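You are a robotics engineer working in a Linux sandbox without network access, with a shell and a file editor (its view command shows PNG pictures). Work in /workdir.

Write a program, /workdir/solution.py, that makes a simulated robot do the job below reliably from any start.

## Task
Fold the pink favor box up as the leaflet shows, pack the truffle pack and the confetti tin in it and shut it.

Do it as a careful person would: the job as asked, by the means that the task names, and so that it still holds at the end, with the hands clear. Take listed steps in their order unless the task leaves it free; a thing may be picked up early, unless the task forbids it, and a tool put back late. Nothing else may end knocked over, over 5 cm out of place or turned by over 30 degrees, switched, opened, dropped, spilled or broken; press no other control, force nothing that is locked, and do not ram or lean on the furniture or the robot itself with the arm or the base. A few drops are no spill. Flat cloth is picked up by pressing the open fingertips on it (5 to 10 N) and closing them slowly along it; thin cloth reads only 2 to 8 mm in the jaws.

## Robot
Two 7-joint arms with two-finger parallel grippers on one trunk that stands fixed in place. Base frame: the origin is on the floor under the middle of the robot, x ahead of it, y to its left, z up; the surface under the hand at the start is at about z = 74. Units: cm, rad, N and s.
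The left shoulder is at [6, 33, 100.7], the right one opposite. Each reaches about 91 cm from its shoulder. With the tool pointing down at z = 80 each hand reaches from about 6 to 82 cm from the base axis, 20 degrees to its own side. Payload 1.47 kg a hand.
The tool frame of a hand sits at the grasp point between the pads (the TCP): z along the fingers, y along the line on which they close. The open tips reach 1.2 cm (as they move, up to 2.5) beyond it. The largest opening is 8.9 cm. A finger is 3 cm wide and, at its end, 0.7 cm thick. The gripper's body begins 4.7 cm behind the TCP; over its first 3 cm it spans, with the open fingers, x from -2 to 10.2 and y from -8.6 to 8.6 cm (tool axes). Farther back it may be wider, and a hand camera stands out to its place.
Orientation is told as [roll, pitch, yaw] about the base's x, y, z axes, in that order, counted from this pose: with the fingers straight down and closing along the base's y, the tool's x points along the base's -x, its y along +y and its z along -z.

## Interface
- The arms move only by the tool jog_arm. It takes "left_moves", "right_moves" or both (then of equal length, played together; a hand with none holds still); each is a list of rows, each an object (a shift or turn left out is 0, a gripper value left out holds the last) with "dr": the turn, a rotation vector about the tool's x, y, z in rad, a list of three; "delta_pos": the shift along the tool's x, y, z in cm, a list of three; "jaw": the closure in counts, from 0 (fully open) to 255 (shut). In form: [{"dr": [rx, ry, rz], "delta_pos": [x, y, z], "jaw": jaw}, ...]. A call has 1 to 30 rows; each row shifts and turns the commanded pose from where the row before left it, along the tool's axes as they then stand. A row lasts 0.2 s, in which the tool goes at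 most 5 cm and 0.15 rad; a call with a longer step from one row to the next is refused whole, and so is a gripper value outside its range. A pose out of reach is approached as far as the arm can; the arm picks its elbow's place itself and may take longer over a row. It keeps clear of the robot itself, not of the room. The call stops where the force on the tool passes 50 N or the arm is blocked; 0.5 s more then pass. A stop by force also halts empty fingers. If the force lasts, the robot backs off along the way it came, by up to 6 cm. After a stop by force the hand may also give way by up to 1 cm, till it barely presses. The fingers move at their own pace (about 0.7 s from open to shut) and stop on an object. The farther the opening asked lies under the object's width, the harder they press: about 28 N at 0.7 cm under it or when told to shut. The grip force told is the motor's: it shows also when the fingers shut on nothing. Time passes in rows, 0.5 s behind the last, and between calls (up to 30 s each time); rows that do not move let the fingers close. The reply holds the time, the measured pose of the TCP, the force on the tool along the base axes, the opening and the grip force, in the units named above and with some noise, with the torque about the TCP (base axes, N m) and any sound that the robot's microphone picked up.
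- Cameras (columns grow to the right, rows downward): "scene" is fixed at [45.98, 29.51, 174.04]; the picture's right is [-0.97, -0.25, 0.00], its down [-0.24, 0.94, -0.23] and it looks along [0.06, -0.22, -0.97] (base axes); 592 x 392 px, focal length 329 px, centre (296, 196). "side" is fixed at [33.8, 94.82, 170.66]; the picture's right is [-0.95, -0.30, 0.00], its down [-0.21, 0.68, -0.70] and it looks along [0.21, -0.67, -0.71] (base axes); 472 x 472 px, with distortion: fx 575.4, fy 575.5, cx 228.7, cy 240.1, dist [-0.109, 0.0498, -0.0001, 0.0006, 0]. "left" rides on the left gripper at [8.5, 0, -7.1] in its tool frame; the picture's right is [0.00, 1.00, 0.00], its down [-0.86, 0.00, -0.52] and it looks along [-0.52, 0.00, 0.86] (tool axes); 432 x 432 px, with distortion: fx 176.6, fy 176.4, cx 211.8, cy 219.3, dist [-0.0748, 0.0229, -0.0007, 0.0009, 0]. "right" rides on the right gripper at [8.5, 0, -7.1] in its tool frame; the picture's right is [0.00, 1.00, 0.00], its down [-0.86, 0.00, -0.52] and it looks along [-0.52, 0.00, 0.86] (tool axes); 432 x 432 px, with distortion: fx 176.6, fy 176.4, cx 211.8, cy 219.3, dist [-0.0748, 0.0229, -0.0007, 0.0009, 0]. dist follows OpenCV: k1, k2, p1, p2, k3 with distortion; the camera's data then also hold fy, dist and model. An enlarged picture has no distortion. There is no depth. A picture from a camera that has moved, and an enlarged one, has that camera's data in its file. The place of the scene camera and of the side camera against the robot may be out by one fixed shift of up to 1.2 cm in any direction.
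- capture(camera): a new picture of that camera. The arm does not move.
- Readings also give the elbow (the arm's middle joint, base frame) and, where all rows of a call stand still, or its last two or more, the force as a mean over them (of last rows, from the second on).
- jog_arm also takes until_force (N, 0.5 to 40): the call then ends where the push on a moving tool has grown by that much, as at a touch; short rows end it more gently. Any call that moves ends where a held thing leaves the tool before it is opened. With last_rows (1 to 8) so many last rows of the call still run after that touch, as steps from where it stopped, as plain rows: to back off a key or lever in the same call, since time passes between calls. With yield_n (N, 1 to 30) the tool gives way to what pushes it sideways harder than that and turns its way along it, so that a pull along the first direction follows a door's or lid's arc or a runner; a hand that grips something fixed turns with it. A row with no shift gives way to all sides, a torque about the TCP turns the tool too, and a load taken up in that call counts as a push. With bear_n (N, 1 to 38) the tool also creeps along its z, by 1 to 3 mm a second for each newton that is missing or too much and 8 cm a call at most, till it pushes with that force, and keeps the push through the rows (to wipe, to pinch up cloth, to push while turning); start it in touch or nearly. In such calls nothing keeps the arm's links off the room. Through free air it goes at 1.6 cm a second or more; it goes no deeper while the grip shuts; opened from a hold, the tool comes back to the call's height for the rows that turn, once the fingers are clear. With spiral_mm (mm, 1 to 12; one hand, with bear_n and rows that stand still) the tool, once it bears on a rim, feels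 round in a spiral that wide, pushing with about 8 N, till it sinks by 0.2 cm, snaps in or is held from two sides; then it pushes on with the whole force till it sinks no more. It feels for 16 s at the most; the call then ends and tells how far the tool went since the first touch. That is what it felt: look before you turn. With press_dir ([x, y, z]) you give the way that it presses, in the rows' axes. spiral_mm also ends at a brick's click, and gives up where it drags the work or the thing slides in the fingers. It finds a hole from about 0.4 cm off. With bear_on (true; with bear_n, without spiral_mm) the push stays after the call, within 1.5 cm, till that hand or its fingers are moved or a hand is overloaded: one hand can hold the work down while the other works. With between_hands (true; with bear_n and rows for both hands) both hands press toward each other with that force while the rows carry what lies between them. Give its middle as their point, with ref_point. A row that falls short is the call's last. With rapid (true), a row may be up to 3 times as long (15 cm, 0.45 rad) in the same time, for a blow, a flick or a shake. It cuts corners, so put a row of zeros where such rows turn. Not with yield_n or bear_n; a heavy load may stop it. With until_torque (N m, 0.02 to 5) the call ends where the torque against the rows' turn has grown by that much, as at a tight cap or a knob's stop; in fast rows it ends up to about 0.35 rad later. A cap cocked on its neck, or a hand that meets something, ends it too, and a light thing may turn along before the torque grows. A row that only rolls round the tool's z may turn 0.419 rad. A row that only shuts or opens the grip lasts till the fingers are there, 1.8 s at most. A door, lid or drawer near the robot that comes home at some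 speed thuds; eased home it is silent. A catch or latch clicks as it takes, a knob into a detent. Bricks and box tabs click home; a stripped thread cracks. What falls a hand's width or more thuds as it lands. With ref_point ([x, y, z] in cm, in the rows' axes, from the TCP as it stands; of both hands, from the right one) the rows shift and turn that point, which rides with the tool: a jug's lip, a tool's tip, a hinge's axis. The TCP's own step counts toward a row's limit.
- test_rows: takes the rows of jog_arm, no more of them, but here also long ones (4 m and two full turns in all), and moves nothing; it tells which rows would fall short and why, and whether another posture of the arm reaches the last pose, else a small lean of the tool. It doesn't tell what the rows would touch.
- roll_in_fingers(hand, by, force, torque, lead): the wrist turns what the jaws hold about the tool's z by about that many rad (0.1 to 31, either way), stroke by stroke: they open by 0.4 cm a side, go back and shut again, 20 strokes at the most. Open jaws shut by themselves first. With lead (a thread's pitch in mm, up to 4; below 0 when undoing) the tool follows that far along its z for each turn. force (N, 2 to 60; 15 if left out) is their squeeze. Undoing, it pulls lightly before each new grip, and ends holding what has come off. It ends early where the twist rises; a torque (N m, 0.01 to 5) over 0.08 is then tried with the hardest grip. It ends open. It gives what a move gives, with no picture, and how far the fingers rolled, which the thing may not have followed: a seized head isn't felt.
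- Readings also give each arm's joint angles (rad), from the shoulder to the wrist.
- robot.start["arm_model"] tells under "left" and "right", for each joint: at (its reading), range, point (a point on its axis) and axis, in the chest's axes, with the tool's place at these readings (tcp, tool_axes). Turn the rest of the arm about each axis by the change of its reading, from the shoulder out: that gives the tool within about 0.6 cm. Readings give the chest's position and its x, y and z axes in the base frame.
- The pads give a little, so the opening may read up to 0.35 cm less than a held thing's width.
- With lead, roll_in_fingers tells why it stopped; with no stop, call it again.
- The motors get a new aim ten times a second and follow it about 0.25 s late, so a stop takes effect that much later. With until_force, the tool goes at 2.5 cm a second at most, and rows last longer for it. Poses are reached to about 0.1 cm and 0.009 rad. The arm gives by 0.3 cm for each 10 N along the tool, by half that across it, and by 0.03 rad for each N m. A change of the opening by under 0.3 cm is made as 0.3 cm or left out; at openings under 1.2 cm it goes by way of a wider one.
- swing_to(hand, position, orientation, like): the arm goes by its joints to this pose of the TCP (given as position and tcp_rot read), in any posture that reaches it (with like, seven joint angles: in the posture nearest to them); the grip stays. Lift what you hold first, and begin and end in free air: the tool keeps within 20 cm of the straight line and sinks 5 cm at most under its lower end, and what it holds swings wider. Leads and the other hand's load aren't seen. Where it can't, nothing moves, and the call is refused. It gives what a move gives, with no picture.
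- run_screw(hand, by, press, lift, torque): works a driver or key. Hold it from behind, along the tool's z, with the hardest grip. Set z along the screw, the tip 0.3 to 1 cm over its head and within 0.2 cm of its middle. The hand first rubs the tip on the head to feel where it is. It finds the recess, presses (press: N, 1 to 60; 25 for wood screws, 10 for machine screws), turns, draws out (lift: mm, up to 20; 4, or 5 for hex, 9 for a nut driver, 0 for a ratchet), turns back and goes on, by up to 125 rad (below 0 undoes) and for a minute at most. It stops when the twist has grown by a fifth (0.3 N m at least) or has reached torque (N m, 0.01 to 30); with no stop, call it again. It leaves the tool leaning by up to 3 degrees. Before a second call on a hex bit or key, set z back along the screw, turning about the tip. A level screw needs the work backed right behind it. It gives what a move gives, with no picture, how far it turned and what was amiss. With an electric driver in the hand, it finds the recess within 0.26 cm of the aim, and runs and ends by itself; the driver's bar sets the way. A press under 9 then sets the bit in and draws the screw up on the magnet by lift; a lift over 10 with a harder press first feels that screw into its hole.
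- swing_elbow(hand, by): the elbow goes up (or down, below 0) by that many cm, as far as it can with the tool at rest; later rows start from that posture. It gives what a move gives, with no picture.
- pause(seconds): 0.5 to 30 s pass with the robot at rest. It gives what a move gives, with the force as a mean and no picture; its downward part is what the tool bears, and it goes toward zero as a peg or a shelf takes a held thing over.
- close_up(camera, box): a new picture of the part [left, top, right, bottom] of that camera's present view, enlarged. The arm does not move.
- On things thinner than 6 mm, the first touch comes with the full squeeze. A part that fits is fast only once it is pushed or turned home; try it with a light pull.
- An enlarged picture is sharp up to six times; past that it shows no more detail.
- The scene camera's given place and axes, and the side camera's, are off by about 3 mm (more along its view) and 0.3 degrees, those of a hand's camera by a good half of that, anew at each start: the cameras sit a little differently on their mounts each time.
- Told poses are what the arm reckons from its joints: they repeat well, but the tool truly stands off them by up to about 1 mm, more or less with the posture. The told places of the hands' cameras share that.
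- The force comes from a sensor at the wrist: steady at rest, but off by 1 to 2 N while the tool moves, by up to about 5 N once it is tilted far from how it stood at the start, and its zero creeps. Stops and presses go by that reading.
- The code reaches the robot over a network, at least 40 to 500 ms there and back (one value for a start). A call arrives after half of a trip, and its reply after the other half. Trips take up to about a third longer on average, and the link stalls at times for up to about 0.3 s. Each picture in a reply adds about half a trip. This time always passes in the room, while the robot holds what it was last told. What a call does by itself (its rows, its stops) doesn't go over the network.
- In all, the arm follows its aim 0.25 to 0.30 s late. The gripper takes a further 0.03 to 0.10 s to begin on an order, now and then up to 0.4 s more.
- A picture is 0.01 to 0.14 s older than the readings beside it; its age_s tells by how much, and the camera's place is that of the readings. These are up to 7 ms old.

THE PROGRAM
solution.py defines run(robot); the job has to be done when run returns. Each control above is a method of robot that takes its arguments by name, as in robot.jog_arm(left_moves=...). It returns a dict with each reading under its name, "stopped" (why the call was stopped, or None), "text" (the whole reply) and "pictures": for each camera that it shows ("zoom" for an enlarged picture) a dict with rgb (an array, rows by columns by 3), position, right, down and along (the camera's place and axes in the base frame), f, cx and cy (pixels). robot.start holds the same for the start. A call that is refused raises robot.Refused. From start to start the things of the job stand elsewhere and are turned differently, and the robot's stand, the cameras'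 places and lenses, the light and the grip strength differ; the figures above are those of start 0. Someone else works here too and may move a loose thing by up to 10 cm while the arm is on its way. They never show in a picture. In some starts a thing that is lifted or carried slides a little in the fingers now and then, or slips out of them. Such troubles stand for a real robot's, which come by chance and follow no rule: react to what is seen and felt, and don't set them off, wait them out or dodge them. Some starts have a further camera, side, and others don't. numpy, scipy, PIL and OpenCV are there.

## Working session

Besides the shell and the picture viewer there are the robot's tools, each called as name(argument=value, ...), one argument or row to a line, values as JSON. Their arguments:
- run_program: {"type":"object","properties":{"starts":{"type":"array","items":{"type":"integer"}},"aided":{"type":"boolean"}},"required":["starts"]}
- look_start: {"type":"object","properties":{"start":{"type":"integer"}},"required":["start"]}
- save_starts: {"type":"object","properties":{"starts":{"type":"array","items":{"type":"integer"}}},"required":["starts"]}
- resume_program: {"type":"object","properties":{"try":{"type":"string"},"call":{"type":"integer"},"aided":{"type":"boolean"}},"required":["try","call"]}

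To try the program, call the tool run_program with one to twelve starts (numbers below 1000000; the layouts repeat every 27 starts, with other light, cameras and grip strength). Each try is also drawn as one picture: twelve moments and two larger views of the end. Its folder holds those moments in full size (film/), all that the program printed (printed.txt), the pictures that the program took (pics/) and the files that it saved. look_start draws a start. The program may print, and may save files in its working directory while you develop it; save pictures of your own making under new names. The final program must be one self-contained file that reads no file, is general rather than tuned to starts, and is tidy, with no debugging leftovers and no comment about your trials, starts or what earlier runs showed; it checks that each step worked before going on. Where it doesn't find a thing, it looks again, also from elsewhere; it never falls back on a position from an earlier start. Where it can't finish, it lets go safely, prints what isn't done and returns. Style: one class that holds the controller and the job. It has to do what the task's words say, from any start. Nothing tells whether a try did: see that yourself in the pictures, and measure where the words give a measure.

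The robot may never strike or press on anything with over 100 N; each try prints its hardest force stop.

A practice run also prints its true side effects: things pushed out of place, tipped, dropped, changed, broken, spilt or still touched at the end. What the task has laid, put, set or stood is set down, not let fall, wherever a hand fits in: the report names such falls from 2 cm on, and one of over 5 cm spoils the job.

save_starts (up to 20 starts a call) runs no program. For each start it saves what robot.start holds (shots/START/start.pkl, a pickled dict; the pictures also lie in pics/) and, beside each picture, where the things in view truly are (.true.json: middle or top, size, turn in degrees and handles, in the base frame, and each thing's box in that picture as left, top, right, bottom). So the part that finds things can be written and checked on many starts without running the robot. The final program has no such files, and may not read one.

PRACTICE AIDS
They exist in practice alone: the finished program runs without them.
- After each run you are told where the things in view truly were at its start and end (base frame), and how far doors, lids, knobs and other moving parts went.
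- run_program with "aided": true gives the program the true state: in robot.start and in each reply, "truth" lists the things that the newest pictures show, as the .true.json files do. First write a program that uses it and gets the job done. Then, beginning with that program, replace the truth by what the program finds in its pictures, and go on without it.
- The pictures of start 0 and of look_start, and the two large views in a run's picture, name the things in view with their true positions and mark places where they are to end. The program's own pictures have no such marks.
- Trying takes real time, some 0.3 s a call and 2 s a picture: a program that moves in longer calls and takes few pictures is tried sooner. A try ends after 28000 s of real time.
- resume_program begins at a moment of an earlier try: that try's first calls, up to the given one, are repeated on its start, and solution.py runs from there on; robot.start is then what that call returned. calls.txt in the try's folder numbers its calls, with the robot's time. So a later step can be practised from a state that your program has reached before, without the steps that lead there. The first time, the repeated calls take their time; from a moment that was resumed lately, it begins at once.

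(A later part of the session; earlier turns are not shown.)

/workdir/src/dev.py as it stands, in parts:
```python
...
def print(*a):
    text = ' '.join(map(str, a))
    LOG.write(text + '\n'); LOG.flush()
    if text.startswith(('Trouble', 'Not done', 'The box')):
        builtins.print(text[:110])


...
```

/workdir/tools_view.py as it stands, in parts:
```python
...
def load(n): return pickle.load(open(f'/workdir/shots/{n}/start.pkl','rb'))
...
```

run_program(
  starts=[1,2,5,7,8,11,13,14],
  aided=true,
)

```text
start 1: the program ran to its end; ended at 136 s after 94 calls; force stops 0; side effects: favor truffles is still touched; picture: runs/054_start1/film.png
truly, at the start (base frame, cm): pink favor box middle [54.2, -0.4, 74.1], turned 29.0 degrees; truffle pack middle [54.2, -25.6, 74.9], turned 27.0 degrees; pink favor box inside top [54.2, -0.3, 74.3], turned 29.0 degrees; confetti tin middle [70.8, 31.3, 74.9], turned 13.0 degrees; pink favor box left front ear middle [48.7, -14.1, 74.1], turned to -0.0 degrees (shut 90.0, open 0.0); pink favor box left side middle [44.2, -6.0, 74.1], turned to -0.0 degrees (shut 90.0, open 0.0); coupe glass middle [54.0, -36.7, 78.4], turned -90.0 degrees; pink favor box front wall middle [58.9, -8.8, 74.1], turned to -0.0 degrees (shut 90.0, open 0.0); pink favor box wall top middle [60.4, -11.5, 74.1], turned to -0.0 degrees (shut 90.0, open 0.0); pink favor box inner wall middle [61.9, -14.3, 74.1], turned to -0.0 degrees (shut 90.0, open 0.0); pink favor box left back ear middle [39.7, 2.1, 74.1], turned to 0.0 degrees (shut 90.0, open 0.0); coupe glass middle [51.5, -46.5, 78.4], turned -90.0 degrees; pink favor box back wall middle [49.6, 7.9, 74.1], turned to -0.0 degrees (shut 90.0, open 0.0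); coupe glass middle [61.9, -43.1, 78.4], turned -90.0 degrees; coupe glass middle [69.3, -36.2, 78.4], turned -90.0 degrees; pink favor box left lid wing middle [36.1, 11.1, 74.1], turned to 0.0 degrees (shut 90.0, open 0.0)
truly, at the end (base frame, cm): pink favor box middle [54.2, -0.4, 74.1], turned 29.0 degrees; truffle pack middle [21.5, -54.5, 101.1], turned 45.0 degrees; pink favor box inside top [54.2, -0.3, 74.3], turned 29.0 degrees; confetti tin middle [70.8, 31.2, 74.9], turned 13.0 degrees; pink favor box right lid wing middle [54.1, 21.0, 74.1], turned to 0.0 degrees (shut 90.0, open 0.0); pink favor box right back ear middle [59.8, 13.3, 74.1], turned to 0.0 degrees (shut 90.0, open 0.0); pink favor box right side middle [64.3, 5.2, 74.1], turned to -0.0 degrees (shut 90.0, open 0.0); coupe glass middle [46.0, -53.3, 78.4], turned -90.0 degrees; pink favor box lid middle [45.3, 15.8, 74.1], turned to -0.0 degrees (shut 90.0, open 0.0); pink favor box lid flap middle [41.1, 23.2, 74.1], turned to -0.0 degrees (shut 90.0, open 0.0); pink favor box back wall middle [49.6, 7.9, 74.1], turned to -0.0 degrees (shut 90.0, open 0.0); coupe glass middle [51.5, -46.5, 78.4], turned -90.0 degrees; pink favor box right front ear middle [68.8, -2.9, 74.1], turned to -0.0 degrees (shut 90.0, open 0.0); coupe glass middle [54.0, -36.7, 78.4], turned -90.0 degrees; pink favor box left lid wing middle [36.1, 11.1, 74.1], turned to 0.0 degrees (shut 90.0, open 0.0); box leaflet middle [93.5, -5.3, 87.3], turned -88.0 degrees
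truly, parts that move: pink favor box left front ear turns from 90 (shut) to 0 (open) degrees: -0 at the start, -0 to -0 on the way, -0 at the end; pink favor box left side turns from 90 (shut) to 0 (open) degrees: -0 at the start, -0 to -0 on the way, -0 at the end; pink favor box front wall turns from 90 (shut) to 0 (open) degrees: -0 at the start, -0 to -0 on the way, -0 at the end; pink favor box wall top turns from 90 (shut) to 0 (open) degrees: -0 at the start, -0 to -0 on the way, -0 at the end; pink favor box inner wall turns from 90 (shut) to 0 (open) degrees: -0 at the start, -0 to -0 on the way, -0 at the end; pink favor box left back ear turns from 90 (shut) to 0 (open) degrees: 0 at the start, 0 to 0 on the way, 0 at the end; pink favor box back wall turns from 90 (shut) to 0 (open) degrees: -0 at the start, -0 to -0 on the way, -0 at the end; pink favor box left lid wing turns from 90 (shut) to 0 (open) degrees: 0 at the start, 0 to 0 on the way, 0 at the end

start 2: the program ran to its end; ended at 153 s after 93 calls; force stops 0; side effects: none; picture: runs/054_start2/film.png
truly, at the start (base frame, cm): pink favor box middle [64.1, -5.8, 74.1], turned 23.0 degrees; truffle pack middle [80.8, -35.0, 74.9], turned -17.0 degrees; pink favor box inside top [64.0, -5.6, 74.3], turned 23.0 degrees; confetti tin middle [63.4, 27.2, 74.9], turned -171.0 degrees; pink favor box left front ear middle [57.2, -18.9, 74.1], turned to -0.0 degrees (shut 90.0, open 0.0); pink favor box left side middle [53.5, -10.4, 74.1], turned to -0.0 degrees (shut 90.0, open 0.0); coupe glass middle [59.1, -46.6, 78.4], turned -90.0 degrees; pink favor box wall top middle [69.1, -17.5, 74.1], turned to -0.0 degrees (shut 90.0, open 0.0); pink favor box inner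 wall middle [70.4, -20.4, 74.1], turned to -0.0 degrees (shut 90.0, open 0.0); pink favor box front wall middle [67.8, -14.6, 74.1], turned to -0.0 degrees (shut 90.0, open 0.0); pink favor box left back ear middle [49.8, -1.9, 74.1], turned to 0.0 degrees (shut 90.0, open 0.0); coupe glass middle [56.5, -56.5, 78.4], turned -90.0 degrees; coupe glass middle [66.9, -53.1, 78.4], turned -90.0 degrees; coupe glass middle [74.3, -46.2, 78.4], turned -90.0 degrees; pink favor box back wall middle [60.3, 2.9, 74.1], turned to -0.0 degrees (shut 90.0, open 0.0); coupe glass middle [51.0, -63.3, 78.4], turned -90.0 degrees
truly, at the end (base frame, cm): pink favor box middle [64.1, -5.8, 74.1], turned 23.0 degrees; truffle pack middle [80.8, -35.2, 74.9], turned -15.0 degrees; pink favor box inside top [64.0, -5.6, 74.3], turned 23.0 degrees; confetti tin middle [63.3, 27.1, 74.9], turned -171.0 degrees; pink favor box lid flap middle [53.3, 19.0, 74.1], turned to -0.0 degrees (shut 90.0, open 0.0); pink favor box right lid wing middle [66.1, 15.6, 74.1], turned to 0.0 degrees (shut 90.0, open 0.0); pink favor box lid middle [56.7, 11.2, 74.1], turned to -0.0 degrees (shut 90.0, open 0.0); pink favor box right back ear middle [71.0, 7.3, 74.1], turned to 0.0 degrees (shut 90.0, open 0.0); pink favor box back wall middle [60.3, 2.9, 74.1], turned to -0.0 degrees (shut 90.0, open 0.0); pink favor box left lid wing middle [47.1, 7.4, 74.1], turned to 0.0 degrees (shut 90.0, open 0.0); pink favor box left back ear middle [49.8, -1.9, 74.1], turned to 0.0 degrees (shut 90.0, open 0.0); pink favor box right side middle [74.6, -1.2, 74.1], turned to -0.0 degrees (shut 90.0, open 0.0); coupe glass middle [51.0, -63.3, 78.4], turned -90.0 degrees; box leaflet middle [92.1, 5.3, 87.3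], turned -89.0 degrees; coupe glass middle [56.5, -56.5, 78.4], turned -90.0 degrees; pink favor box left side middle [53.5, -10.4, 74.1], turned to -0.0 degrees (shut 90.0, open 0.0)
truly, parts that move: pink favor box left front ear turns from 90 (shut) to 0 (open) degrees: -0 at the start, -0 to -0 on the way, -0 at the end; pink favor box left side turns from 90 (shut) to 0 (open) degrees: -0 at the start, -0 to -0 on the way, -0 at the end; pink favor box wall top turns from 90 (shut) to 0 (open) degrees: -0 at the start, -0 to -0 on the way, -0 at the end; pink favor box inner wall turns from 90 (shut) to 0 (open) degrees: -0 at the start, -0 to -0 on the way, -0 at the end; pink favor box front wall turns from 90 (shut) to 0 (open) degrees: -0 at the start, -0 to -0 on the way, -0 at the end; pink favor box left back ear turns from 90 (shut) to 0 (open) degrees: 0 at the start, 0 to 0 on the way, 0 at the end; pink favor box back wall turns from 90 (shut) to 0 (open) degrees: -0 at the start, -0 to -0 on the way, -0 at the end; pink favor box left lid wing turns from 90 (shut) to 0 (open) degrees: 0 at the start, 0 to 0 on the way, 0 at the end

start 5: the program ran to its end; ended at 192 s after 99 calls; force stops 0; side effects: none; picture: runs/054_start5/film.png
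truly, at the start (base frame, cm): pink favor box middle [60.8, 7.9, 74.1], turned 15.0 degrees; truffle pack middle [47.8, -25.4, 74.9], turned -167.0 degrees; pink favor box inside top [60.7, 8.0, 74.3], turned 15.0 degrees; confetti tin middle [79.6, 30.7, 74.9], turned -95.0 degrees; pink favor box left front ear middle [52.0, -4.0, 74.1], turned to -0.0 degrees (shut 90.0, open 0.0); pink favor box left side middle [49.6, 4.9, 74.1], turned to 0.0 degrees (shut 90.0, open 0.0); coupe glass middle [54.0, -36.7, 78.4], turned -90.0 degrees; pink favor box inner wall middle [64.8, -7.5, 74.2], turned to -0.0 degrees (shut 90.0, open 0.0); pink favor box wall top middle [64.0, -4.4, 74.2], turned to -0.0 degrees (shut 90.0, open 0.0); pink favor box front wall middle [63.2, -1.3, 74.1], turned to 0.0 degrees (shut 90.0, open 0.0); pink favor box left back ear middle [47.3, 13.9, 74.1], turned to 0.0 degrees (shut 90.0, open 0.0); coupe glass middle [69.3, -36.2, 78.4], turned -90.0 degrees; coupe glass middle [51.5, -46.5, 78.4], turned -90.0 degrees; coupe glass middle [61.9, -43.1, 78.4], turned -90.0 degrees; pink favor box back wall middle [58.3, 17.1, 74.1], turned to 0.0 degrees (shut 90.0, open 0.0); pink favor box right front ear middle [74.3, 1.9, 74.1], turned to -0.0 degrees (shut 90.0, open 0.0)
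truly, at the end (base frame, cm): pink favor box middle [60.8, 7.9, 74.1], turned 15.0 degrees; truffle pack middle [47.8, -25.4, 74.9], turned -167.0 degrees; pink favor box inside top [60.7, 8.0, 74.3], turned 15.0 degrees; confetti tin middle [79.6, 30.7, 74.9], turned -95.0 degrees; pink favor box right lid wing middle [65.9, 28.7, 74.1], turned to 0.0 degrees (shut 90.0, open 0.0); pink favor box right back ear middle [69.5, 19.8, 74.1], turned to 0.0 degrees (shut 90.0, open 0.0); pink favor box right side middle [71.9, 10.8, 74.1], turned to 0.0 degrees (shut 90.0, open 0.0); pink favor box lid middle [56.0, 25.8, 74.1], turned to 0.0 degrees (shut 90.0, open 0.0); pink favor box back wall middle [58.3, 17.1, 74.1], turned to 0.0 degrees (shut 90.0, open 0.0); pink favor box lid flap middle [53.8, 34.0, 74.1], turned to -0.0 degrees (shut 90.0, open 0.0); coupe glass middle [46.0, -53.3, 78.4], turned -90.0 degrees; pink favor box right front ear middle [74.3, 1.9, 74.1], turned to -0.0 degrees (shut 90.0, open 0.0); box leaflet middle [86.5, -0.6, 87.3], turned -89.0 degrees; pink favor box left lid wing middle [46.0, 23.4, 74.1], turned to 0.0 degrees (shut 90.0, open 0.0); coupe glass middle [51.5, -46.5, 78.4], turned -90.0 degrees; pink favor box left back ear middle [47.3, 13.9, 74.1], turned to 0.0 degrees (shut 90.0, open 0.0)
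truly, parts that move: pink favor box left front ear turns from 90 (shut) to 0 (open) degrees: -0 at the start, -0 to -0 on the way, -0 at the end; pink favor box left side turns from 90 (shut) to 0 (open) degrees: 0 at the start, 0 to 0 on the way, 0 at the end; pink favor box inner wall turns from 90 (shut) to 0 (open) degrees: -0 at the start, -0 to -0 on the way, -0 at the end; pink favor box wall top turns from 90 (shut) to 0 (open) degrees: -0 at the start, -0 to -0 on the way, -0 at the end; pink favor box front wall turns from 90 (shut) to 0 (open) degrees: 0 at the start, 0 to 0 on the way, 0 at the end; pink favor box left back ear turns from 90 (shut) to 0 (open) degrees: 0 at the start, 0 to 0 on the way, 0 at the end; pink favor box back wall turns from 90 (shut) to 0 (open) degrees: 0 at the start, 0 to 0 on the way, 0 at the end; pink favor box right front ear turns from 90 (shut) to 0 (open) degrees: -0 at the start, -0 to -0 on the way, -0 at the end

start 7: the program ran to its end; ended at 138 s after 93 calls; force stops 0; side effects: none; picture: runs/054_start7/film.png
truly, at the start (base frame, cm): pink favor box middle [52.1, -7.3, 74.1], turned 10.0 degrees; truffle pack middle [76.3, -34.2, 74.9], turned 9.0 degrees; pink favor box inside top [52.0, -7.1, 74.3], turned 10.0 degrees; confetti tin middle [59.7, 28.1, 74.9], turned -141.0 degrees; pink favor box lid flap middle [47.5, 19.4, 74.1], turned to -0.0 degrees (shut 90.0, open 0.0); pink favor box lid middle [48.9, 11.0, 74.1], turned to -0.0 degrees (shut 90.0, open 0.0); pink favor box left lid wing middle [38.7, 9.5, 74.1], turned to 0.0 degrees (shut 90.0, open 0.0); coupe glass middle [46.0, -63.3, 78.4], turned -90.0 degrees; pink favor box back wall middle [50.5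, 2.1, 74.1], turned to -0.0 degrees (shut 90.0, open 0.0); pink favor box right lid wing middle [59.0, 13.0, 74.1], turned to 0.0 degrees (shut 90.0, open 0.0); pink favor box left back ear middle [39.2, -0.1, 74.1], turned to 0.0 degrees (shut 90.0, open 0.0); coupe glass middle [51.5, -56.5, 78.4], turned -90.0 degrees; pink favor box right back ear middle [61.8, 3.8, 74.1], turned to 0.0 degrees (shut 90.0, open 0.0); pink favor box left side middle [40.7, -9.2, 74.1], turned to -0.0 degrees (shut 90.0, open 0.0); coupe glass middle [54.1, -46.7, 78.4], turned -90.0 degrees; pink favor box right side middle [63.4, -5.3, 74.1], turned to -0.0 degrees (shut 90.0, open 0.0)
truly, at the end (base frame, cm): pink favor box middle [52.1, -7.3, 74.1], turned 10.0 degrees; truffle pack middle [76.1, -34.1, 74.9], turned 9.0 degrees; pink favor box inside top [52.0, -7.1, 74.3], turned 10.0 degrees; confetti tin middle [59.6, 27.9, 74.9], turned -139.0 degrees; pink favor box lid flap middle [47.5, 19.4, 74.1], turned to -0.0 degrees (shut 90.0, open 0.0); pink favor box right lid wing middle [59.0, 13.0, 74.1], turned to 0.0 degrees (shut 90.0, open 0.0); pink favor box lid middle [48.9, 11.0, 74.1], turned to -0.0 degrees (shut 90.0, open 0.0); pink favor box right back ear middle [61.8, 3.8, 74.1], turned to 0.0 degrees (shut 90.0, open 0.0); pink favor box left lid wing middle [38.7, 9.5, 74.1], turned to 0.0 degrees (shut 90.0, open 0.0); pink favor box back wall middle [50.5, 2.1, 74.1], turned to -0.0 degrees (shut 90.0, open 0.0); coupe glass middle [46.0, -63.3, 78.4], turned -90.0 degrees; coupe glass middle [51.5, -56.5, 78.4], turned -90.0 degrees; pink favor box left back ear middle [39.2, -0.1, 74.1], turned to 0.0 degrees (shut 90.0, open 0.0); pink favor box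 right side middle [63.4, -5.3, 74.1], turned to -0.0 degrees (shut 90.0, open 0.0); coupe glass middle [54.1, -46.7, 78.4], turned -90.0 degrees; pink favor box left side middle [40.7, -9.2, 74.1], turned to -0.0 degrees (shut 90.0, open 0.0)
truly, parts that move: pink favor box lid flap turns from 90 (shut) to 0 (open) degrees: -0 at the start, -0 to -0 on the way, -0 at the end; pink favor box lid turns from 90 (shut) to 0 (open) degrees: -0 at the start, -0 to -0 on the way, -0 at the end; pink favor box left lid wing turns from 90 (shut) to 0 (open) degrees: 0 at the start, 0 to 0 on the way, 0 at the end; pink favor box back wall turns from 90 (shut) to 0 (open) degrees: -0 at the start, -0 to -0 on the way, -0 at the end; pink favor box right lid wing turns from 90 (shut) to 0 (open) degrees: 0 at the start, 0 to 0 on the way, 0 at the end; pink favor box left back ear turns from 90 (shut) to 0 (open) degrees: 0 at the start, 0 to 0 on the way, 0 at the end; pink favor box right back ear turns from 90 (shut) to 0 (open) degrees: 0 at the start, 0 to 0 on the way, 0 at the end; pink favor box left side turns from 90 (shut) to 0 (open) degrees: -0 at the start, -0 to -0 on the way, -0 at the end

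start 8: the program ran to its end; ended at 90 s after 66 calls; force stops 0; side effects: none; picture: runs/054_start8/film.png
truly, at the start (base frame, cm): pink favor box middle [55.9, -7.0, 74.1], turned 35.0 degrees; truffle pack middle [48.6, -30.3, 74.9], turned -29.0 degrees; pink favor box inside top [55.8, -6.8, 74.3], turned 35.0 degrees; confetti tin middle [68.6, 30.6, 74.9], turned 58.0 degrees; coupe glass middle [49.1, -41.7, 78.4], turned -90.0 degrees; pink favor box left front ear middle [51.8, -21.2, 74.1], turned to -0.0 degrees (shut 90.0, open 0.0); pink favor box left side middle [46.5, -13.6, 74.1], turned to -0.0 degrees (shut 90.0, open 0.0); pink favor box left back ear middle [41.2, -6.0, 74.1], turned to 0.0 degrees (shut 90.0, open 0.0); coupe glass middle [46.5, -51.5, 78.4], turned -90.0 degrees; pink favor box front wall middle [61.4, -14.8, 74.1], turned to -0.0 degrees (shut 90.0, open 0.0); coupe glass middle [56.9, -48.1, 78.4], turned -90.0 degrees; pink favor box wall top middle [63.2, -17.4, 74.1], turned to -0.0 degrees (shut 90.0, open 0.0); coupe glass middle [64.3, -41.2, 78.4], turned -90.0 degrees; pink favor box inner wall middle [65.0, -20.0, 74.1], turned to -0.0 degrees (shut 90.0, open 0.0); pink favor box left lid wing middle [36.7, 2.5, 74.1], turned to 0.0 degrees (shut 90.0, open 0.0); pink favor box back wall middle [50.5, 0.8, 74.1], turned to -0.0 degrees (shut 90.0, open 0.0)
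truly, at the end (base frame, cm): pink favor box middle [55.9, -7.0, 74.1], turned 35.0 degrees; truffle pack middle [48.5, -30.3, 74.9], turned -28.0 degrees; pink favor box inside top [55.8, -6.8, 74.3], turned 35.0 degrees; confetti tin middle [63.5, 32.1, 74.9], turned 57.0 degrees; pink favor box right lid wing middle [53.6, 14.4, 74.1], turned to 0.0 degrees (shut 90.0, open 0.0); pink favor box right back ear middle [60.1, 7.2, 74.1], turned to 0.0 degrees (shut 90.0, open 0.0); coupe glass middle [41.0, -58.3, 78.4], turned -90.0 degrees; coupe glass middle [46.5, -51.5, 78.4], turned -90.0 degrees; pink favor box lid flap middle [40.4, 15.2, 74.1], turned to -0.0 degrees (shut 90.0, open 0.0); pink favor box lid middle [45.3, 8.2, 74.1], turned to -0.0 degrees (shut 90.0, open 0.0); pink favor box right side middle [65.4, -0.4, 74.1], turned to -0.0 degrees (shut 90.0, open 0.0); coupe glass middle [49.1, -41.7, 78.4], turned -90.0 degrees; pink favor box back wall middle [50.5, 0.8, 74.1], turned to -0.0 degrees (shut 90.0, open 0.0); coupe glass middle [56.9, -48.1, 78.4], turned -90.0 degrees; pink favor box right front ear middle [70.7, -8.0, 74.1], turned to -0.0 degrees (shut 90.0, open 0.0); box leaflet middle [84.6, -7.8, 87.3], turned -85.0 degrees
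truly, parts that move: pink favor box left front ear turns from 90 (shut) to 0 (open) degrees: -0 at the start, -0 to -0 on the way, -0 at the end; pink favor box left side turns from 90 (shut) to 0 (open) degrees: -0 at the start, -0 to -0 on the way, -0 at the end; pink favor box left back ear turns from 90 (shut) to 0 (open) degrees: 0 at the start, 0 to 0 on the way, 0 at the end; pink favor box front wall turns from 90 (shut) to 0 (open) degrees: -0 at the start, -0 to -0 on the way, -0 at the end; pink favor box wall top turns from 90 (shut) to 0 (open) degrees: -0 at the start, -0 to -0 on the way, -0 at the end; pink favor box inner wall turns from 90 (shut) to 0 (open) degrees: -0 at the start, -0 to -0 on the way, -0 at the end; pink favor box left lid wing turns from 90 (shut) to 0 (open) degrees: 0 at the start, 0 to 0 on the way, 0 at the end; pink favor box back wall turns from 90 (shut) to 0 (open) degrees: -0 at the start, -0 to -0 on the way, -0 at the end
Trouble confetti tin the confetti tin has moved

start 11: the program ran to its end; ended at 133 s after 93 calls; force stops 0; side effects: favor truffles is still touched; picture: runs/054_start11/film.png
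truly, at the start (base frame, cm): pink favor box middle [51.9, -8.0, 74.1], turned -22.0 degrees; truffle pack middle [78.0, -32.1, 74.9], turned -22.0 degrees; pink favor box inside top [52.0, -7.9, 74.3], turned -22.0 degrees; confetti tin middle [59.9, 27.5, 74.9], turned -50.0 degrees; coupe glass middle [46.0, -63.3, 78.4], turned -90.0 degrees; coupe glass middle [51.5, -56.5, 78.4], turned -90.0 degrees; coupe glass middle [54.1, -46.7, 78.4], turned -90.0 degrees; coupe glass middle [61.9, -53.1, 78.4], turned -90.0 degrees; coupe glass middle [51.4, -90.3, 78.4], turned -90.0 degrees; drip tray middle [62.5, -73.5, 74.9], turned -90.0 degrees
truly, at the end (base frame, cm): pink favor box middle [51.9, -8.0, 74.1], turned -22.0 degrees; truffle pack middle [24.0, -52.0, 99.6], turned 45.0 degrees; pink favor box inside top [52.0, -7.9, 74.3], turned -22.0 degrees; confetti tin middle [59.7, 27.4, 74.9], turned -50.0 degrees; pink favor box lid flap middle [61.9, 17.1, 74.1], turned to -0.0 degrees (shut 90.0, open 0.0); pink favor box left lid wing middle [49.3, 13.3, 74.1], turned to 0.0 degrees (shut 90.0, open 0.0); pink favor box lid middle [58.7, 9.2, 74.1], turned to -0.0 degrees (shut 90.0, open 0.0); pink favor box right lid wing middle [68.4, 5.7, 74.1], turned to 0.0 degrees (shut 90.0, open 0.0); pink favor box left back ear middle [44.6, 4.8, 74.1], turned to 0.0 degrees (shut 90.0, open 0.0); pink favor box back wall middle [55.4, 0.8, 74.1], turned to -0.0 degrees (shut 90.0, open 0.0); coupe glass middle [46.0, -63.3, 78.4], turned -90.0 degrees; pink favor box right back ear middle [66.0, -3.7, 74.1], turned to 0.0 degrees (shut 90.0, open 0.0); coupe glass middle [51.5, -56.5, 78.4], turned -90.0 degrees; coupe glass middle [54.1, -46.7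, 78.4], turned -90.0 degrees; box leaflet middle [90.6, 6.6, 87.3], turned -96.0 degrees; pink favor box left side middle [41.2, -3.8, 74.1], turned to -0.0 degrees (shut 90.0, open 0.0)
truly, parts that move: pink favor box left side turns from 90 (shut) to 0 (open) degrees: -0 at the start, -0 to -0 on the way, -0 at the end; pink favor box left back ear turns from 90 (shut) to 0 (open) degrees: 0 at the start, 0 to 0 on the way, 0 at the end; pink favor box back wall turns from 90 (shut) to 0 (open) degrees: -0 at the start, -0 to -0 on the way, -0 at the end; pink favor box left front ear turns from 90 (shut) to 0 (open) degrees: -0 at the start, -0 to -0 on the way, -0 at the end; pink favor box front wall turns from 90 (shut) to 0 (open) degrees: -0 at the start, -0 to -0 on the way, -0 at the end; pink favor box left lid wing turns from 90 (shut) to 0 (open) degrees: 0 at the start, 0 to 0 on the way, 0 at the end; pink favor box lid turns from 90 (shut) to 0 (open) degrees: -0 at the start, -0 to -0 on the way, -0 at the end; pink favor box wall top turns from 90 (shut) to 0 (open) degrees: -0 at the start, -0 to -0 on the way, -0 at the end

start 13: the program ran to its end; ended at 100 s after 73 calls; force stops 0; side effects: none; picture: runs/054_start13/film.png
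truly, at the start (base frame, cm): pink favor box middle [57.5, -6.1, 74.1], turned 10.0 degrees; truffle pack middle [61.3, -30.5, 74.9], turned -75.0 degrees; pink favor box inside top [57.4, -5.9, 74.3], turned 10.0 degrees; confetti tin middle [71.0, 24.3, 74.9], turned -118.0 degrees; pink favor box left front ear middle [47.6, -17.1, 74.1], turned to -0.0 degrees (shut 90.0, open 0.0); pink favor box left side middle [46.1, -8.0, 74.1], turned to -0.0 degrees (shut 90.0, open 0.0); pink favor box wall top middle [59.6, -18.6, 74.1], turned to -0.0 degrees (shut 90.0, open 0.0); pink favor box front wall middle [59.0, -15.5, 74.1], turned to -0.0 degrees (shut 90.0, open 0.0); pink favor box inner wall middle [60.1, -21.7, 74.1], turned to -0.0 degrees (shut 90.0, open 0.0); pink favor box left back ear middle [44.6, 1.2, 74.1], turned to 0.0 degrees (shut 90.0, open 0.0); coupe glass middle [59.1, -41.6, 78.4], turned -90.0 degrees; pink favor box back wall middle [55.9, 3.3, 74.1], turned to -0.0 degrees (shut 90.0, open 0.0); pink favor box right front ear middle [70.3, -13.3, 74.1], turned to -0.0 degrees (shut 90.0, open 0.0); coupe glass middle [56.5, -51.5, 78.4], turned -90.0 degrees; pink favor box left lid wing middle [44.2, 10.8, 74.1], turned to 0.0 degrees (shut 90.0, open 0.0); pink favor box right side middle [68.8, -4.2, 74.1], turned to -0.0 degrees (shut 90.0, open 0.0)
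truly, at the end (base frame, cm): pink favor box middle [57.5, -6.1, 74.1], turned 10.0 degrees; truffle pack middle [61.2, -30.3, 74.9], turned -74.0 degrees; pink favor box inside top [57.4, -5.9, 74.3], turned 10.0 degrees; confetti tin middle [68.7, 24.7, 74.9], turned -119.0 degrees; pink favor box right lid wing middle [64.5, 14.2, 74.1], turned to 0.0 degrees (shut 90.0, open 0.0); pink favor box lid flap middle [53.0, 20.6, 74.1], turned to -0.0 degrees (shut 90.0, open 0.0); pink favor box lid middle [54.4, 12.2, 74.1], turned to -0.0 degrees (shut 90.0, open 0.0); pink favor box right back ear middle [67.3, 5.0, 74.1], turned to 0.0 degrees (shut 90.0, open 0.0); pink favor box back wall middle [55.9, 3.3, 74.1], turned to -0.0 degrees (shut 90.0, open 0.0); pink favor box left lid wing middle [44.2, 10.8, 74.1], turned to 0.0 degrees (shut 90.0, open 0.0); pink favor box right side middle [68.8, -4.2, 74.1], turned to -0.0 degrees (shut 90.0, open 0.0); box leaflet middle [91.2, -0.4, 87.3], turned -90.0 degrees; coupe glass middle [51.0, -58.3, 78.4], turned -90.0 degrees; pink favor box left back ear middle [44.6, 1.2, 74.1], turned to 0.0 degrees (shut 90.0, open 0.0); coupe glass middle [56.5, -51.5, 78.4], turned -90.0 degrees; pink favor box right front ear middle [70.3, -13.3, 74.1], turned to -0.0 degrees (shut 90.0, open 0.0)
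truly, parts that move: pink favor box left front ear turns from 90 (shut) to 0 (open) degrees: -0 at the start, -0 to -0 on the way, -0 at the end; pink favor box left side turns from 90 (shut) to 0 (open) degrees: -0 at the start, -0 to -0 on the way, -0 at the end; pink favor box wall top turns from 90 (shut) to 0 (open) degrees: -0 at the start, -0 to -0 on the way, -0 at the end; pink favor box front wall turns from 90 (shut) to 0 (open) degrees: -0 at the start, -0 to -0 on the way, -0 at the end; pink favor box inner wall turns from 90 (shut) to 0 (open) degrees: -0 at the start, -0 to -0 on the way, -0 at the end; pink favor box left back ear turns from 90 (shut) to 0 (open) degrees: 0 at the start, 0 to 0 on the way, 0 at the end; pink favor box back wall turns from 90 (shut) to 0 (open) degrees: -0 at the start, -0 to -0 on the way, -0 at the end; pink favor box right front ear turns from 90 (shut) to 0 (open) degrees: -0 at the start, -0 to -0 on the way, -0 at the end
Trouble confetti tin the arm was stopped in row 5 (left hand): the held thing left the tool; the commanded pos

start 14: the program ran to its end; ended at 133 s after 93 calls; force stops 0; side effects: none; picture: runs/054_start14/film.png
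truly, at the start (base frame, cm): pink favor box middle [59.9, -7.4, 74.1], turned 19.0 degrees; truffle pack middle [47.4, -28.2, 74.9], turned -1.0 degrees; pink favor box inside top [59.8, -7.2, 74.3], turned 19.0 degrees; confetti tin middle [61.9, 32.8, 74.9], turned 71.0 degrees; pink favor box left front ear middle [51.9, -19.8, 74.1], turned to -0.0 degrees (shut 90.0, open 0.0); pink favor box left side middle [49.0, -11.1, 74.1], turned to -0.0 degrees (shut 90.0, open 0.0); coupe glass middle [54.1, -41.7, 78.4], turned -90.0 degrees; pink favor box left back ear middle [46.0, -2.3, 74.1], turned to 0.0 degrees (shut 90.0, open 0.0); pink favor box front wall middle [62.9, -16.4, 74.1], turned to -0.0 degrees (shut 90.0, open 0.0); pink favor box wall top middle [63.9, -19.4, 74.1], turned to -0.0 degrees (shut 90.0, open 0.0); pink favor box inner wall middle [64.9, -22.4, 74.1], turned to -0.0 degrees (shut 90.0, open 0.0); pink favor box back wall middle [56.8, 1.6, 74.1], turned to -0.0 degrees (shut 90.0, open 0.0); pink favor box left lid wing middle [44.1, 7.2, 74.1], turned to 0.0 degrees (shut 90.0, open 0.0); coupe glass middle [51.5, -51.5, 78.4], turned -90.0 degrees; coupe glass middle [61.9, -48.1, 78.4], turned -90.0 degrees; coupe glass middle [69.3, -41.2, 78.4], turned -90.0 degrees
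truly, at the end (base frame, cm): pink favor box middle [59.9, -7.4, 74.1], turned 19.0 degrees; truffle pack middle [47.2, -28.2, 74.9], turned -2.0 degrees; pink favor box inside top [59.8, -7.2, 74.3], turned 19.0 degrees; confetti tin middle [61.8, 32.7, 74.9], turned 71.0 degrees; pink favor box lid flap middle [51.2, 18.2, 74.1], turned to -0.0 degrees (shut 90.0, open 0.0); pink favor box right lid wing middle [63.6, 13.7, 74.1], turned to 0.0 degrees (shut 90.0, open 0.0); pink favor box lid middle [53.9, 10.2, 74.1], turned to -0.0 degrees (shut 90.0, open 0.0); coupe glass middle [46.0, -58.3, 78.4], turned -90.0 degrees; pink favor box right back ear middle [67.8, 5.1, 74.1], turned to 0.0 degrees (shut 90.0, open 0.0); pink favor box left lid wing middle [44.1, 7.2, 74.1], turned to 0.0 degrees (shut 90.0, open 0.0); pink favor box back wall middle [56.8, 1.6, 74.1], turned to -0.0 degrees (shut 90.0, open 0.0); coupe glass middle [51.5, -51.5, 78.4], turned -90.0 degrees; box leaflet middle [89.4, 9.5, 87.3], turned -95.0 degrees; coupe glass middle [54.1, -41.7, 78.4], turned -90.0 degrees; pink favor box left back ear middle [46.0, -2.3, 74.1], turned to 0.0 degrees (shut 90.0, open 0.0); pink favor box right side middle [70.8, -3.7, 74.1], turned to -0.0 degrees (shut 90.0, open 0.0)
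truly, parts that move: pink favor box left front ear turns from 90 (shut) to 0 (open) degrees: -0 at the start, -0 to -0 on the way, -0 at the end; pink favor box left side turns from 90 (shut) to 0 (open) degrees: -0 at the start, -0 to -0 on the way, -0 at the end; pink favor box left back ear turns from 90 (shut) to 0 (open) degrees: 0 at the start, 0 to 0 on the way, 0 at the end; pink favor box front wall turns from 90 (shut) to 0 (open) degrees: -0 at the start, -0 to -0 on the way, -0 at the end; pink favor box wall top turns from 90 (shut) to 0 (open) degrees: -0 at the start, -0 to -0 on the way, -0 at the end; pink favor box inner wall turns from 90 (shut) to 0 (open) degrees: -0 at the start, -0 to -0 on the way, -0 at the end; pink favor box back wall turns from 90 (shut) to 0 (open) degrees: -0 at the start, -0 to -0 on the way, -0 at the end; pink favor box left lid wing turns from 90 (shut) to 0 (open) degrees: 0 at the start, 0 to 0 on the way, 0 at the end
```

```bash
cd /workdir; for n in 1 2 5 7 8 11 13 14; do echo "-- $n"; grep -E "took|1 7.2|0.3 |after|Trouble|SOUND" runs/054_start$n/log.txt | awk '!s[$2 $3 $4]++' | cut -c1-100; done; grep -E " con " runs/054_start13/log.txt
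```

```text
-- 1
55 tru took w 5.0 g 5.2 rel [-2.73 -1.38 -1.75] yaw 27.0 tilt 0
56 tru 0 3 w 5.0 g 4.8 rel [-2.74 -1.41 -1.8 ] yaw 27.0 tilt 0
65 tru 1 7.2 w 5.0 g 4.5 rel [-2.77 -1.36 -1.79] yaw 27.0 tilt 0
79 tru 0 0.3 w 5.0 g 4.6 rel [-2.77 -1.46 -1.8 ] yaw 27.0 tilt 0
102 con took w 5.2 g 20.3 rel [ 0.59 -0.15 -1.79] yaw 13.0 tilt 0
104 con 0 3 w 5.2 g 20.0 rel [ 0.65 -0.11 -1.75] yaw 13.0 tilt 0
114 con 1 7.2 w 5.2 g 19.9 rel [ 0.5  -0.03 -1.77] yaw 13.0 tilt 0
129 con 0 0.3 w 5.2 g 19.5 rel [ 0.58 -0.08 -1.77] yaw 13.0 tilt 0
-- 2
55 tru took w 5.0 g 18.1 rel [ 0.57 -0.22 -1.76] yaw -15.0 tilt 0
57 tru 0 3 w 5.0 g 17.8 rel [ 0.59 -0.23 -1.8 ] yaw -15.0 tilt 0
69 tru 1 7.2 w 5.0 g 17.5 rel [ 0.55 -0.2  -1.85] yaw -15.0 tilt 0
86 tru 0 0.3 w 5.0 g 17.9 rel [ 0.55 -0.25 -1.81] yaw -15.0 tilt 0
115 con took w 5.14 g 15.6 rel [ 0.48  0.05 -1.84] yaw -171.0 tilt 0
117 con 0 3 w 5.14 g 15.8 rel [ 0.5   0.04 -1.9 ] yaw -171.0 tilt 0
128 con 1 7.2 w 5.14 g 16.0 rel [ 0.46  0.   -1.8 ] yaw -171.0 tilt 0
146 con 0 0.3 w 5.14 g 15.9 rel [ 0.5  -0.03 -1.85] yaw -171.0 tilt 0
-- 5
77 tru took w 4.99 g 18.1 rel [ 0.56  0.24 -1.74] yaw -167.0 tilt 0
79 tru 0 3 w 4.99 g 18.5 rel [ 0.67  0.19 -1.75] yaw -167.0 tilt 0
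93 tru 1 7.2 w 4.99 g 19.0 rel [ 0.53  0.13 -1.76] yaw -167.0 tilt 0
114 tru 0 0.3 w 4.99 g 18.3 rel [ 0.61  0.14 -1.78] yaw -167.0 tilt 0
147 con took w 5.19 g 16.5 rel [ 0.63  0.18 -1.85] yaw -95.0 tilt 0
150 con 0 3 w 5.19 g 16.5 rel [ 0.61  0.1  -1.82] yaw -95.0 tilt 0
163 con 1 7.2 w 5.19 g 16.6 rel [ 0.69  0.14 -1.84] yaw -95.0 tilt 0
182 con 0 0.3 w 5.19 g 16.7 rel [ 0.6   0.19 -1.8 ] yaw -95.0 tilt 0
-- 7
50 tru took w 5.0 g 18.3 rel [ 0.46  0.17 -1.7 ] yaw 9.0 tilt 0
52 tru 0 3 w 5.0 g 18.4 rel [ 0.49  0.08 -1.75] yaw 9.0 tilt 0
61 tru 1 7.2 w 5.0 g 18.1 rel [ 0.41  0.16 -1.79] yaw 9.0 tilt 0
77 tru 0 0.3 w 5.0 g 17.5 rel [ 0.43  0.13 -1.71] yaw 9.0 tilt 0
104 con took w 5.2 g 16.4 rel [ 0.65 -0.06 -1.83] yaw -141.0 tilt 0
106 con 0 3 w 5.2 g 16.5 rel [ 0.6  -0.01 -1.88] yaw -141.0 tilt 0
116 con 1 7.2 w 5.2 g 16.1 rel [ 0.53 -0.03 -1.71] yaw -139.0 tilt 1
131 con 0 0.3 w 5.2 g 16.4 rel [ 0.62 -0.11 -1.76] yaw -139.0 tilt 1
-- 8
48 tru took w 4.99 g 17.5 rel [ 0.34 -0.17 -1.82] yaw -27.0 tilt 0
49 tru 0 3 w 4.99 g 17.3 rel [ 0.41 -0.14 -1.84] yaw -28.0 tilt 0
56 tru 1 7.2 w 4.99 g 17.5 rel [ 0.39 -0.14 -1.86] yaw -28.0 tilt 0
68 tru 0 0.3 w 4.99 g 17.9 rel [ 0.4  -0.22 -1.84] yaw -28.0 tilt 0
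Trouble confetti tin the confetti tin has moved
88 con after w 6.6 g 0.0 rel [-4.36  1.74 -4.78] yaw 57.0 tilt 0
-- 11
52 tru took w 5.03 g 5.7 rel [ 0.56 -0.24 -1.83] yaw -22.0 tilt 0
53 tru 0 3 w 5.03 g 4.2 rel [ 0.56 -0.17 -1.77] yaw -22.0 tilt 0
62 tru 1 7.2 w 5.03 g 4.9 rel [ 0.49 -0.17 -1.84] yaw -22.0 tilt 0
76 tru 0 0.3 w 5.0 g 4.5 rel [ 0.58 -0.18 -2.26] yaw -21.0 tilt 0
103 con took w 5.22 g 20.8 rel [ 0.5   0.09 -1.76] yaw -50.0 tilt 0
105 con 0 3 w 5.22 g 21.0 rel [ 0.53  0.06 -1.81] yaw -50.0 tilt 0
113 con 1 7.2 w 5.22 g 20.9 rel [ 0.52  0.03 -1.73] yaw -50.0 tilt 0
128 con 0 0.3 w 5.22 g 20.1 rel [ 0.49 -0.01 -1.83] yaw -50.0 tilt 0
-- 13
48 tru took w 5.0 g 18.4 rel [ 0.15 -0.48 -1.84] yaw -74.0 tilt 0
50 tru 0 3 w 5.0 g 17.8 rel [ 0.15 -0.47 -1.91] yaw -74.0 tilt 0
56 tru 1 7.2 w 5.0 g 18.2 rel [ 0.16 -0.53 -1.92] yaw -74.0 tilt 0
68 tru 0 0.3 w 5.0 g 18.5 rel [ 0.12 -0.5  -1.9 ] yaw -74.0 tilt 0
94 con took w 5.14 g 17.1 rel [ 0.67 -0.1  -1.79] yaw -117.0 tilt 0
95 con 0 3 w 5.14 g 17.4 rel [ 0.7  -0.1  -1.78] yaw -117.0 tilt 0
Trouble confetti tin the arm was stopped in row 5 (left hand): the held thing left the tool; the com
97 con after w 4.88 g 0.2 rel [-1.61  0.19 -9.27] yaw -119.0 tilt 0
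-- 14
50 tru took w 5.0 g 18.1 rel [ 0.63 -0.03 -1.79] yaw -2.0 tilt 0
51 tru 0 3 w 5.0 g 18.2 rel [ 0.55  0.01 -1.83] yaw -2.0 tilt 0
60 tru 1 7.2 w 5.0 g 18.1 rel [ 0.56  0.04 -1.77] yaw -2.0 tilt 0
74 tru 0 0.3 w 5.0 g 18.8 rel [ 0.57 -0.02 -1.82] yaw -2.0 tilt 0
99 con took w 5.24 g 17.0 rel [ 0.69 -0.05 -1.76] yaw 71.0 tilt 0
101 con 0 3 w 5.24 g 16.8 rel [ 0.68 -0.02 -1.78] yaw 71.0 tilt 0
111 con 1 7.2 w 5.24 g 16.6 rel [ 0.66  0.03 -1.83] yaw 71.0 tilt 0
127 con 0 0.3 w 5.24 g 16.6 rel [ 0.64  0.01 -1.78] yaw 71.0 tilt 0
   take con at [70.89 24.49] true [71.0, 24.3, 74.9] cam 0 (0.0, 15)
94 con took w 5.14 g 17.1 rel [ 0.67 -0.1  -1.79] yaw -117.0 tilt 0
95 con 0 3 w 5.14 g 17.4 rel [ 0.7  -0.1  -1.78] yaw -117.0 tilt 0
97 con after w 4.88 g 0.2 rel [-1.61  0.19 -9.27] yaw -119.0 tilt 0
```

```bash
cd /workdir; grep -h -E "take|Trouble" runs/053_start21/log.txt; grep -h -E "take|Trouble" runs/051_start21/printed.txt; python3 - <<'E'
import glob,pickle,numpy as np
for d in sorted(glob.glob('/workdir/runs/05[1-4]*')):
    last={}; out=[]
    for f in sorted(glob.glob(d+'/m*.pkl')):
        m=pickle.load(open(f,'rb'))
        for k in ('pink favor box','truffle pack','confetti tin','box leaflet'):
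            if k in m['truth']:
                c=np.array(m['truth'][k]['centre'])
                if k in last and np.linalg.norm(c-last[k])>1.2: out.append(f"{m['t']:.0f}s {k.split()[-1]} {np.round(c-last[k],1)[:2]}")
                last[k]=c
    if '054' not in d: print(d[-12:],'; '.join(out))
E
```

```text
   take con at [56.06 27.18] true [56.1, 27.1, 74.9] cam 0 (0.0, 15)
   take con at [67.92 29.12] true [68.0, 29.1, 74.9] cam 0 (0.0, 15)
   take tru at [ 50.96 -34.3 ] true [51.0, -34.3, 74.9] cam -26 (0.0, 15)
   take con at [68.12 28.99] true [68.1, 29.1, 74.9] cam 0 (0.0, 15)
   take con at [56.07 27.18] true [56.1, 27.1, 74.9] cam 0 (0.0, 15)
   take con at [67.89 29.14] true [68.0, 29.1, 74.9] cam 0 (0.0, 15)
Trouble: the confetti tin has moved
/051_start21 58s tin [11.9  2. ]; 87s box [-4.2  8.8]; 96s tin [2.4 1.7]
/051_start24 64s pack [9.4 3.8]; 96s tin [7.4 7.9]; 124s box [-8.2  5. ]; 152s box [-1.2  0.1]
s/051_start9 
/052_start20 74s box [-1.3  5. ]; 112s tin [0.9 2.4]; 620s box [-0.9  1. ]; 1203s pack [0.2 3.9]; 1255s pack [-0.8 33.1]; 1319s tin [-16.9 -31.1]
s/053_start0 63s box [-5.3 -1.7]; 924s pack [ 0.9 29.8]; 982s tin [ -8. -40.]
/053_start12 64s box [3.4 1.2]; 98s tin [-2.8  2.2]; 976s pack [-1.2  3. ]; 1021s pack [-0.7 27.9]; 1079s tin [  8.7 -40.3]
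/053_start21 58s tin [11.9  2. ]; 86s box [-4.2  8.9]; 1003s pack [ 4.3 36.8]; 1059s tin [-12.5 -32.1]
s/053_start4 71s box [-3.6  2.8]
s/053_start6 65s box [-4.1  4.5]; 936s pack [-23.4  30.3]; 988s tin [ -3.6 -27.2]
s/053_start9 62s tin [18.4  5.9]; 98s box [2.  8.3]; 135s box [1.1 4.8]; 1042s pack [ 7.  43.7]; 1100s tin [-19.5 -29.8]
```

```bash
cd /workdir; head -5 runs/053_start0/calls.txt | cut -c1-200; grep -h -E "see#.*(FBE|FFE)" runs/053_start{0,6,9,12,21,4}/log.txt | cut -c1-100 | head -48
```

```text
1 2.4 s swing_to
2 4.9 s swing_to
3 5.0 s capture
4 9.0 s swing_to
5 11.7 s jog_arm
231s see#16 0.89 FS=87 FFE=-13 FBE=-13: rbe=-13 rfe=-13 rs=88 err [ 0.03  0.01 -0.33] tilt 0
334s see#19 0.97 FS=86 NS=85 FBE=-13 NBE=-14:  err [-0.03 -0.1  -0.34] tilt 0
383s see#20 0.97 FS=81 NS=82 FBE=87 NBE=86: lbe=82 ls=84 rbe=83 rs=82 err [ 0.02 -0.14 -0.31] tilt 0
408s see#21 0.87 FS=81 NS=82 FFE=-14 NFE=-14:  err [-0.07 -0.11 -0.51] tilt 0
458s see#22 0.86 FS=79 NS=81 FFE=79 NFE=90: lfe=82 ls=84 rfe=81 rs=80 err [-0.05 -0.12 -0.5 ] tilt 0
195s see#14 0.89 FS=90 FFE=-29 FBE=-28: lbe=-28 lfe=-28 ls=91 err [ 0.01 -0.09  0.09] tilt 0
300s see#17 0.93 FS=90 NS=86 FBE=-28 NBE=-12:  err [0.03 0.04 0.08] tilt 0
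351s see#18 0.93 FS=83 NS=83 FBE=87 NBE=87: lbe=83 ls=85 rbe=83 rs=85 err [0.02 0.02 0.08] tilt 0
374s see#19 0.89 FS=82 NS=83 FFE=-29 NFE=-14:  err [0.02 0.01 0.09] tilt 0
430s see#20 0.88 FS=81 NS=82 FFE=81 NFE=80: lfe=82 ls=83 rfe=82 err [0.   0.02 0.11] tilt 0
276s see#18 0.89 FS=86 FFE=-14 FBE=-13: rbe=-13 rfe=-13 rs=88 err [ 0.07 -0.08  0.5 ] tilt 0
386s see#21 0.98 FS=86 NS=85 FBE=-13 NBE=-13:  err [ 0.06 -0.08 -0.32] tilt 0
438s see#22 0.97 FS=79 NS=81 FBE=77 NBE=87: lbe=83 ls=84 rbe=83 rs=81 err [ 0.07 -0.08 -0.32] tilt 0
462s see#23 0.88 FS=80 NS=82 FFE=-14 NFE=-14:  err [ 0.09 -0.16  0.49] tilt 0
516s see#24 0.86 FS=80 NS=82 FFE=82 NFE=80: lfe=82 rfe=82 err [ 0.07 -0.18  0.48] tilt 0
227s see#16 0.85 FS=95 FFE=26 FBE=-38: rbe=-38 rfe=-38 rs=94 err [ 0.2  -0.1  -0.59] tilt 0
339s see#19 0.95 FS=95 NS=88 FBE=-37 NBE=-25:  err [ 0.23 -0.15  0.21] tilt 0
396s see#20 0.94 FS=84 NS=83 FBE=76 NBE=88: lbe=82 ls=86 rbe=83 rs=86 err [ 0.22 -0.12  0.23] tilt 0
423s see#21 0.88 FS=84 NS=84 FFE=-40 NFE=-26:  err [ 0.07 -0.17  0.11] tilt 0
481s see#22 0.86 FS=83 NS=84 FFE=80 NFE=79: lfe=82 rfe=81 rs=84 err [ 0.1  -0.19  0.09] tilt 0
253s see#18 0.89 FS=85 FFE=-11 FBE=-10: rbe=-11 rfe=-11 rs=86 err [ 0.06 -0.07  0.18] tilt 0
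354s see#21 0.98 FS=85 NS=85 FBE=-10 NBE=-13:  err [-0.01 -0.14 -0.44] tilt 0
405s see#22 0.96 FS=79 NS=82 FBE=79 NBE=87: lbe=83 ls=84 rbe=83 rs=81 err [-0.   -0.13 -0.4 ] tilt 0
428s see#23 0.87 FS=79 NS=82 FFE=-12 NFE=-13:  err [ 0.04 -0.17 -0.6 ] tilt 0
479s see#24 0.86 FS=81 NS=82 FFE=81 NFE=79: lfe=82 rfe=82 rs=82 err [ 0.02 -0.14 -0.62] tilt 0
229s see#16 0.87 FS=86 FFE=-14 FBE=-13: rbe=-13 rfe=-13 rs=88 err [ 0.09 -0.13 -0.19] tilt 0
334s see#19 0.96 FS=86 NS=85 FBE=-12 NBE=-13:  err [ 0.09 -0.14 -0.19] tilt 0
382s see#20 0.96 FS=80 NS=82 FBE=76 NBE=87: lbe=83 ls=85 rbe=83 rs=82 err [ 0.13 -0.14 -0.19] tilt 0
404s see#21 0.85 FS=80 NS=83 FFE=-14 NFE=-12:  err [ 0.05 -0.25 -0.51] tilt 0
454s see#22 0.83 FS=79 NS=80 FFE=80 NFE=89: lfe=82 ls=83 rfe=81 rs=80 err [ 0.05 -0.26 -0.48] tilt 0
```

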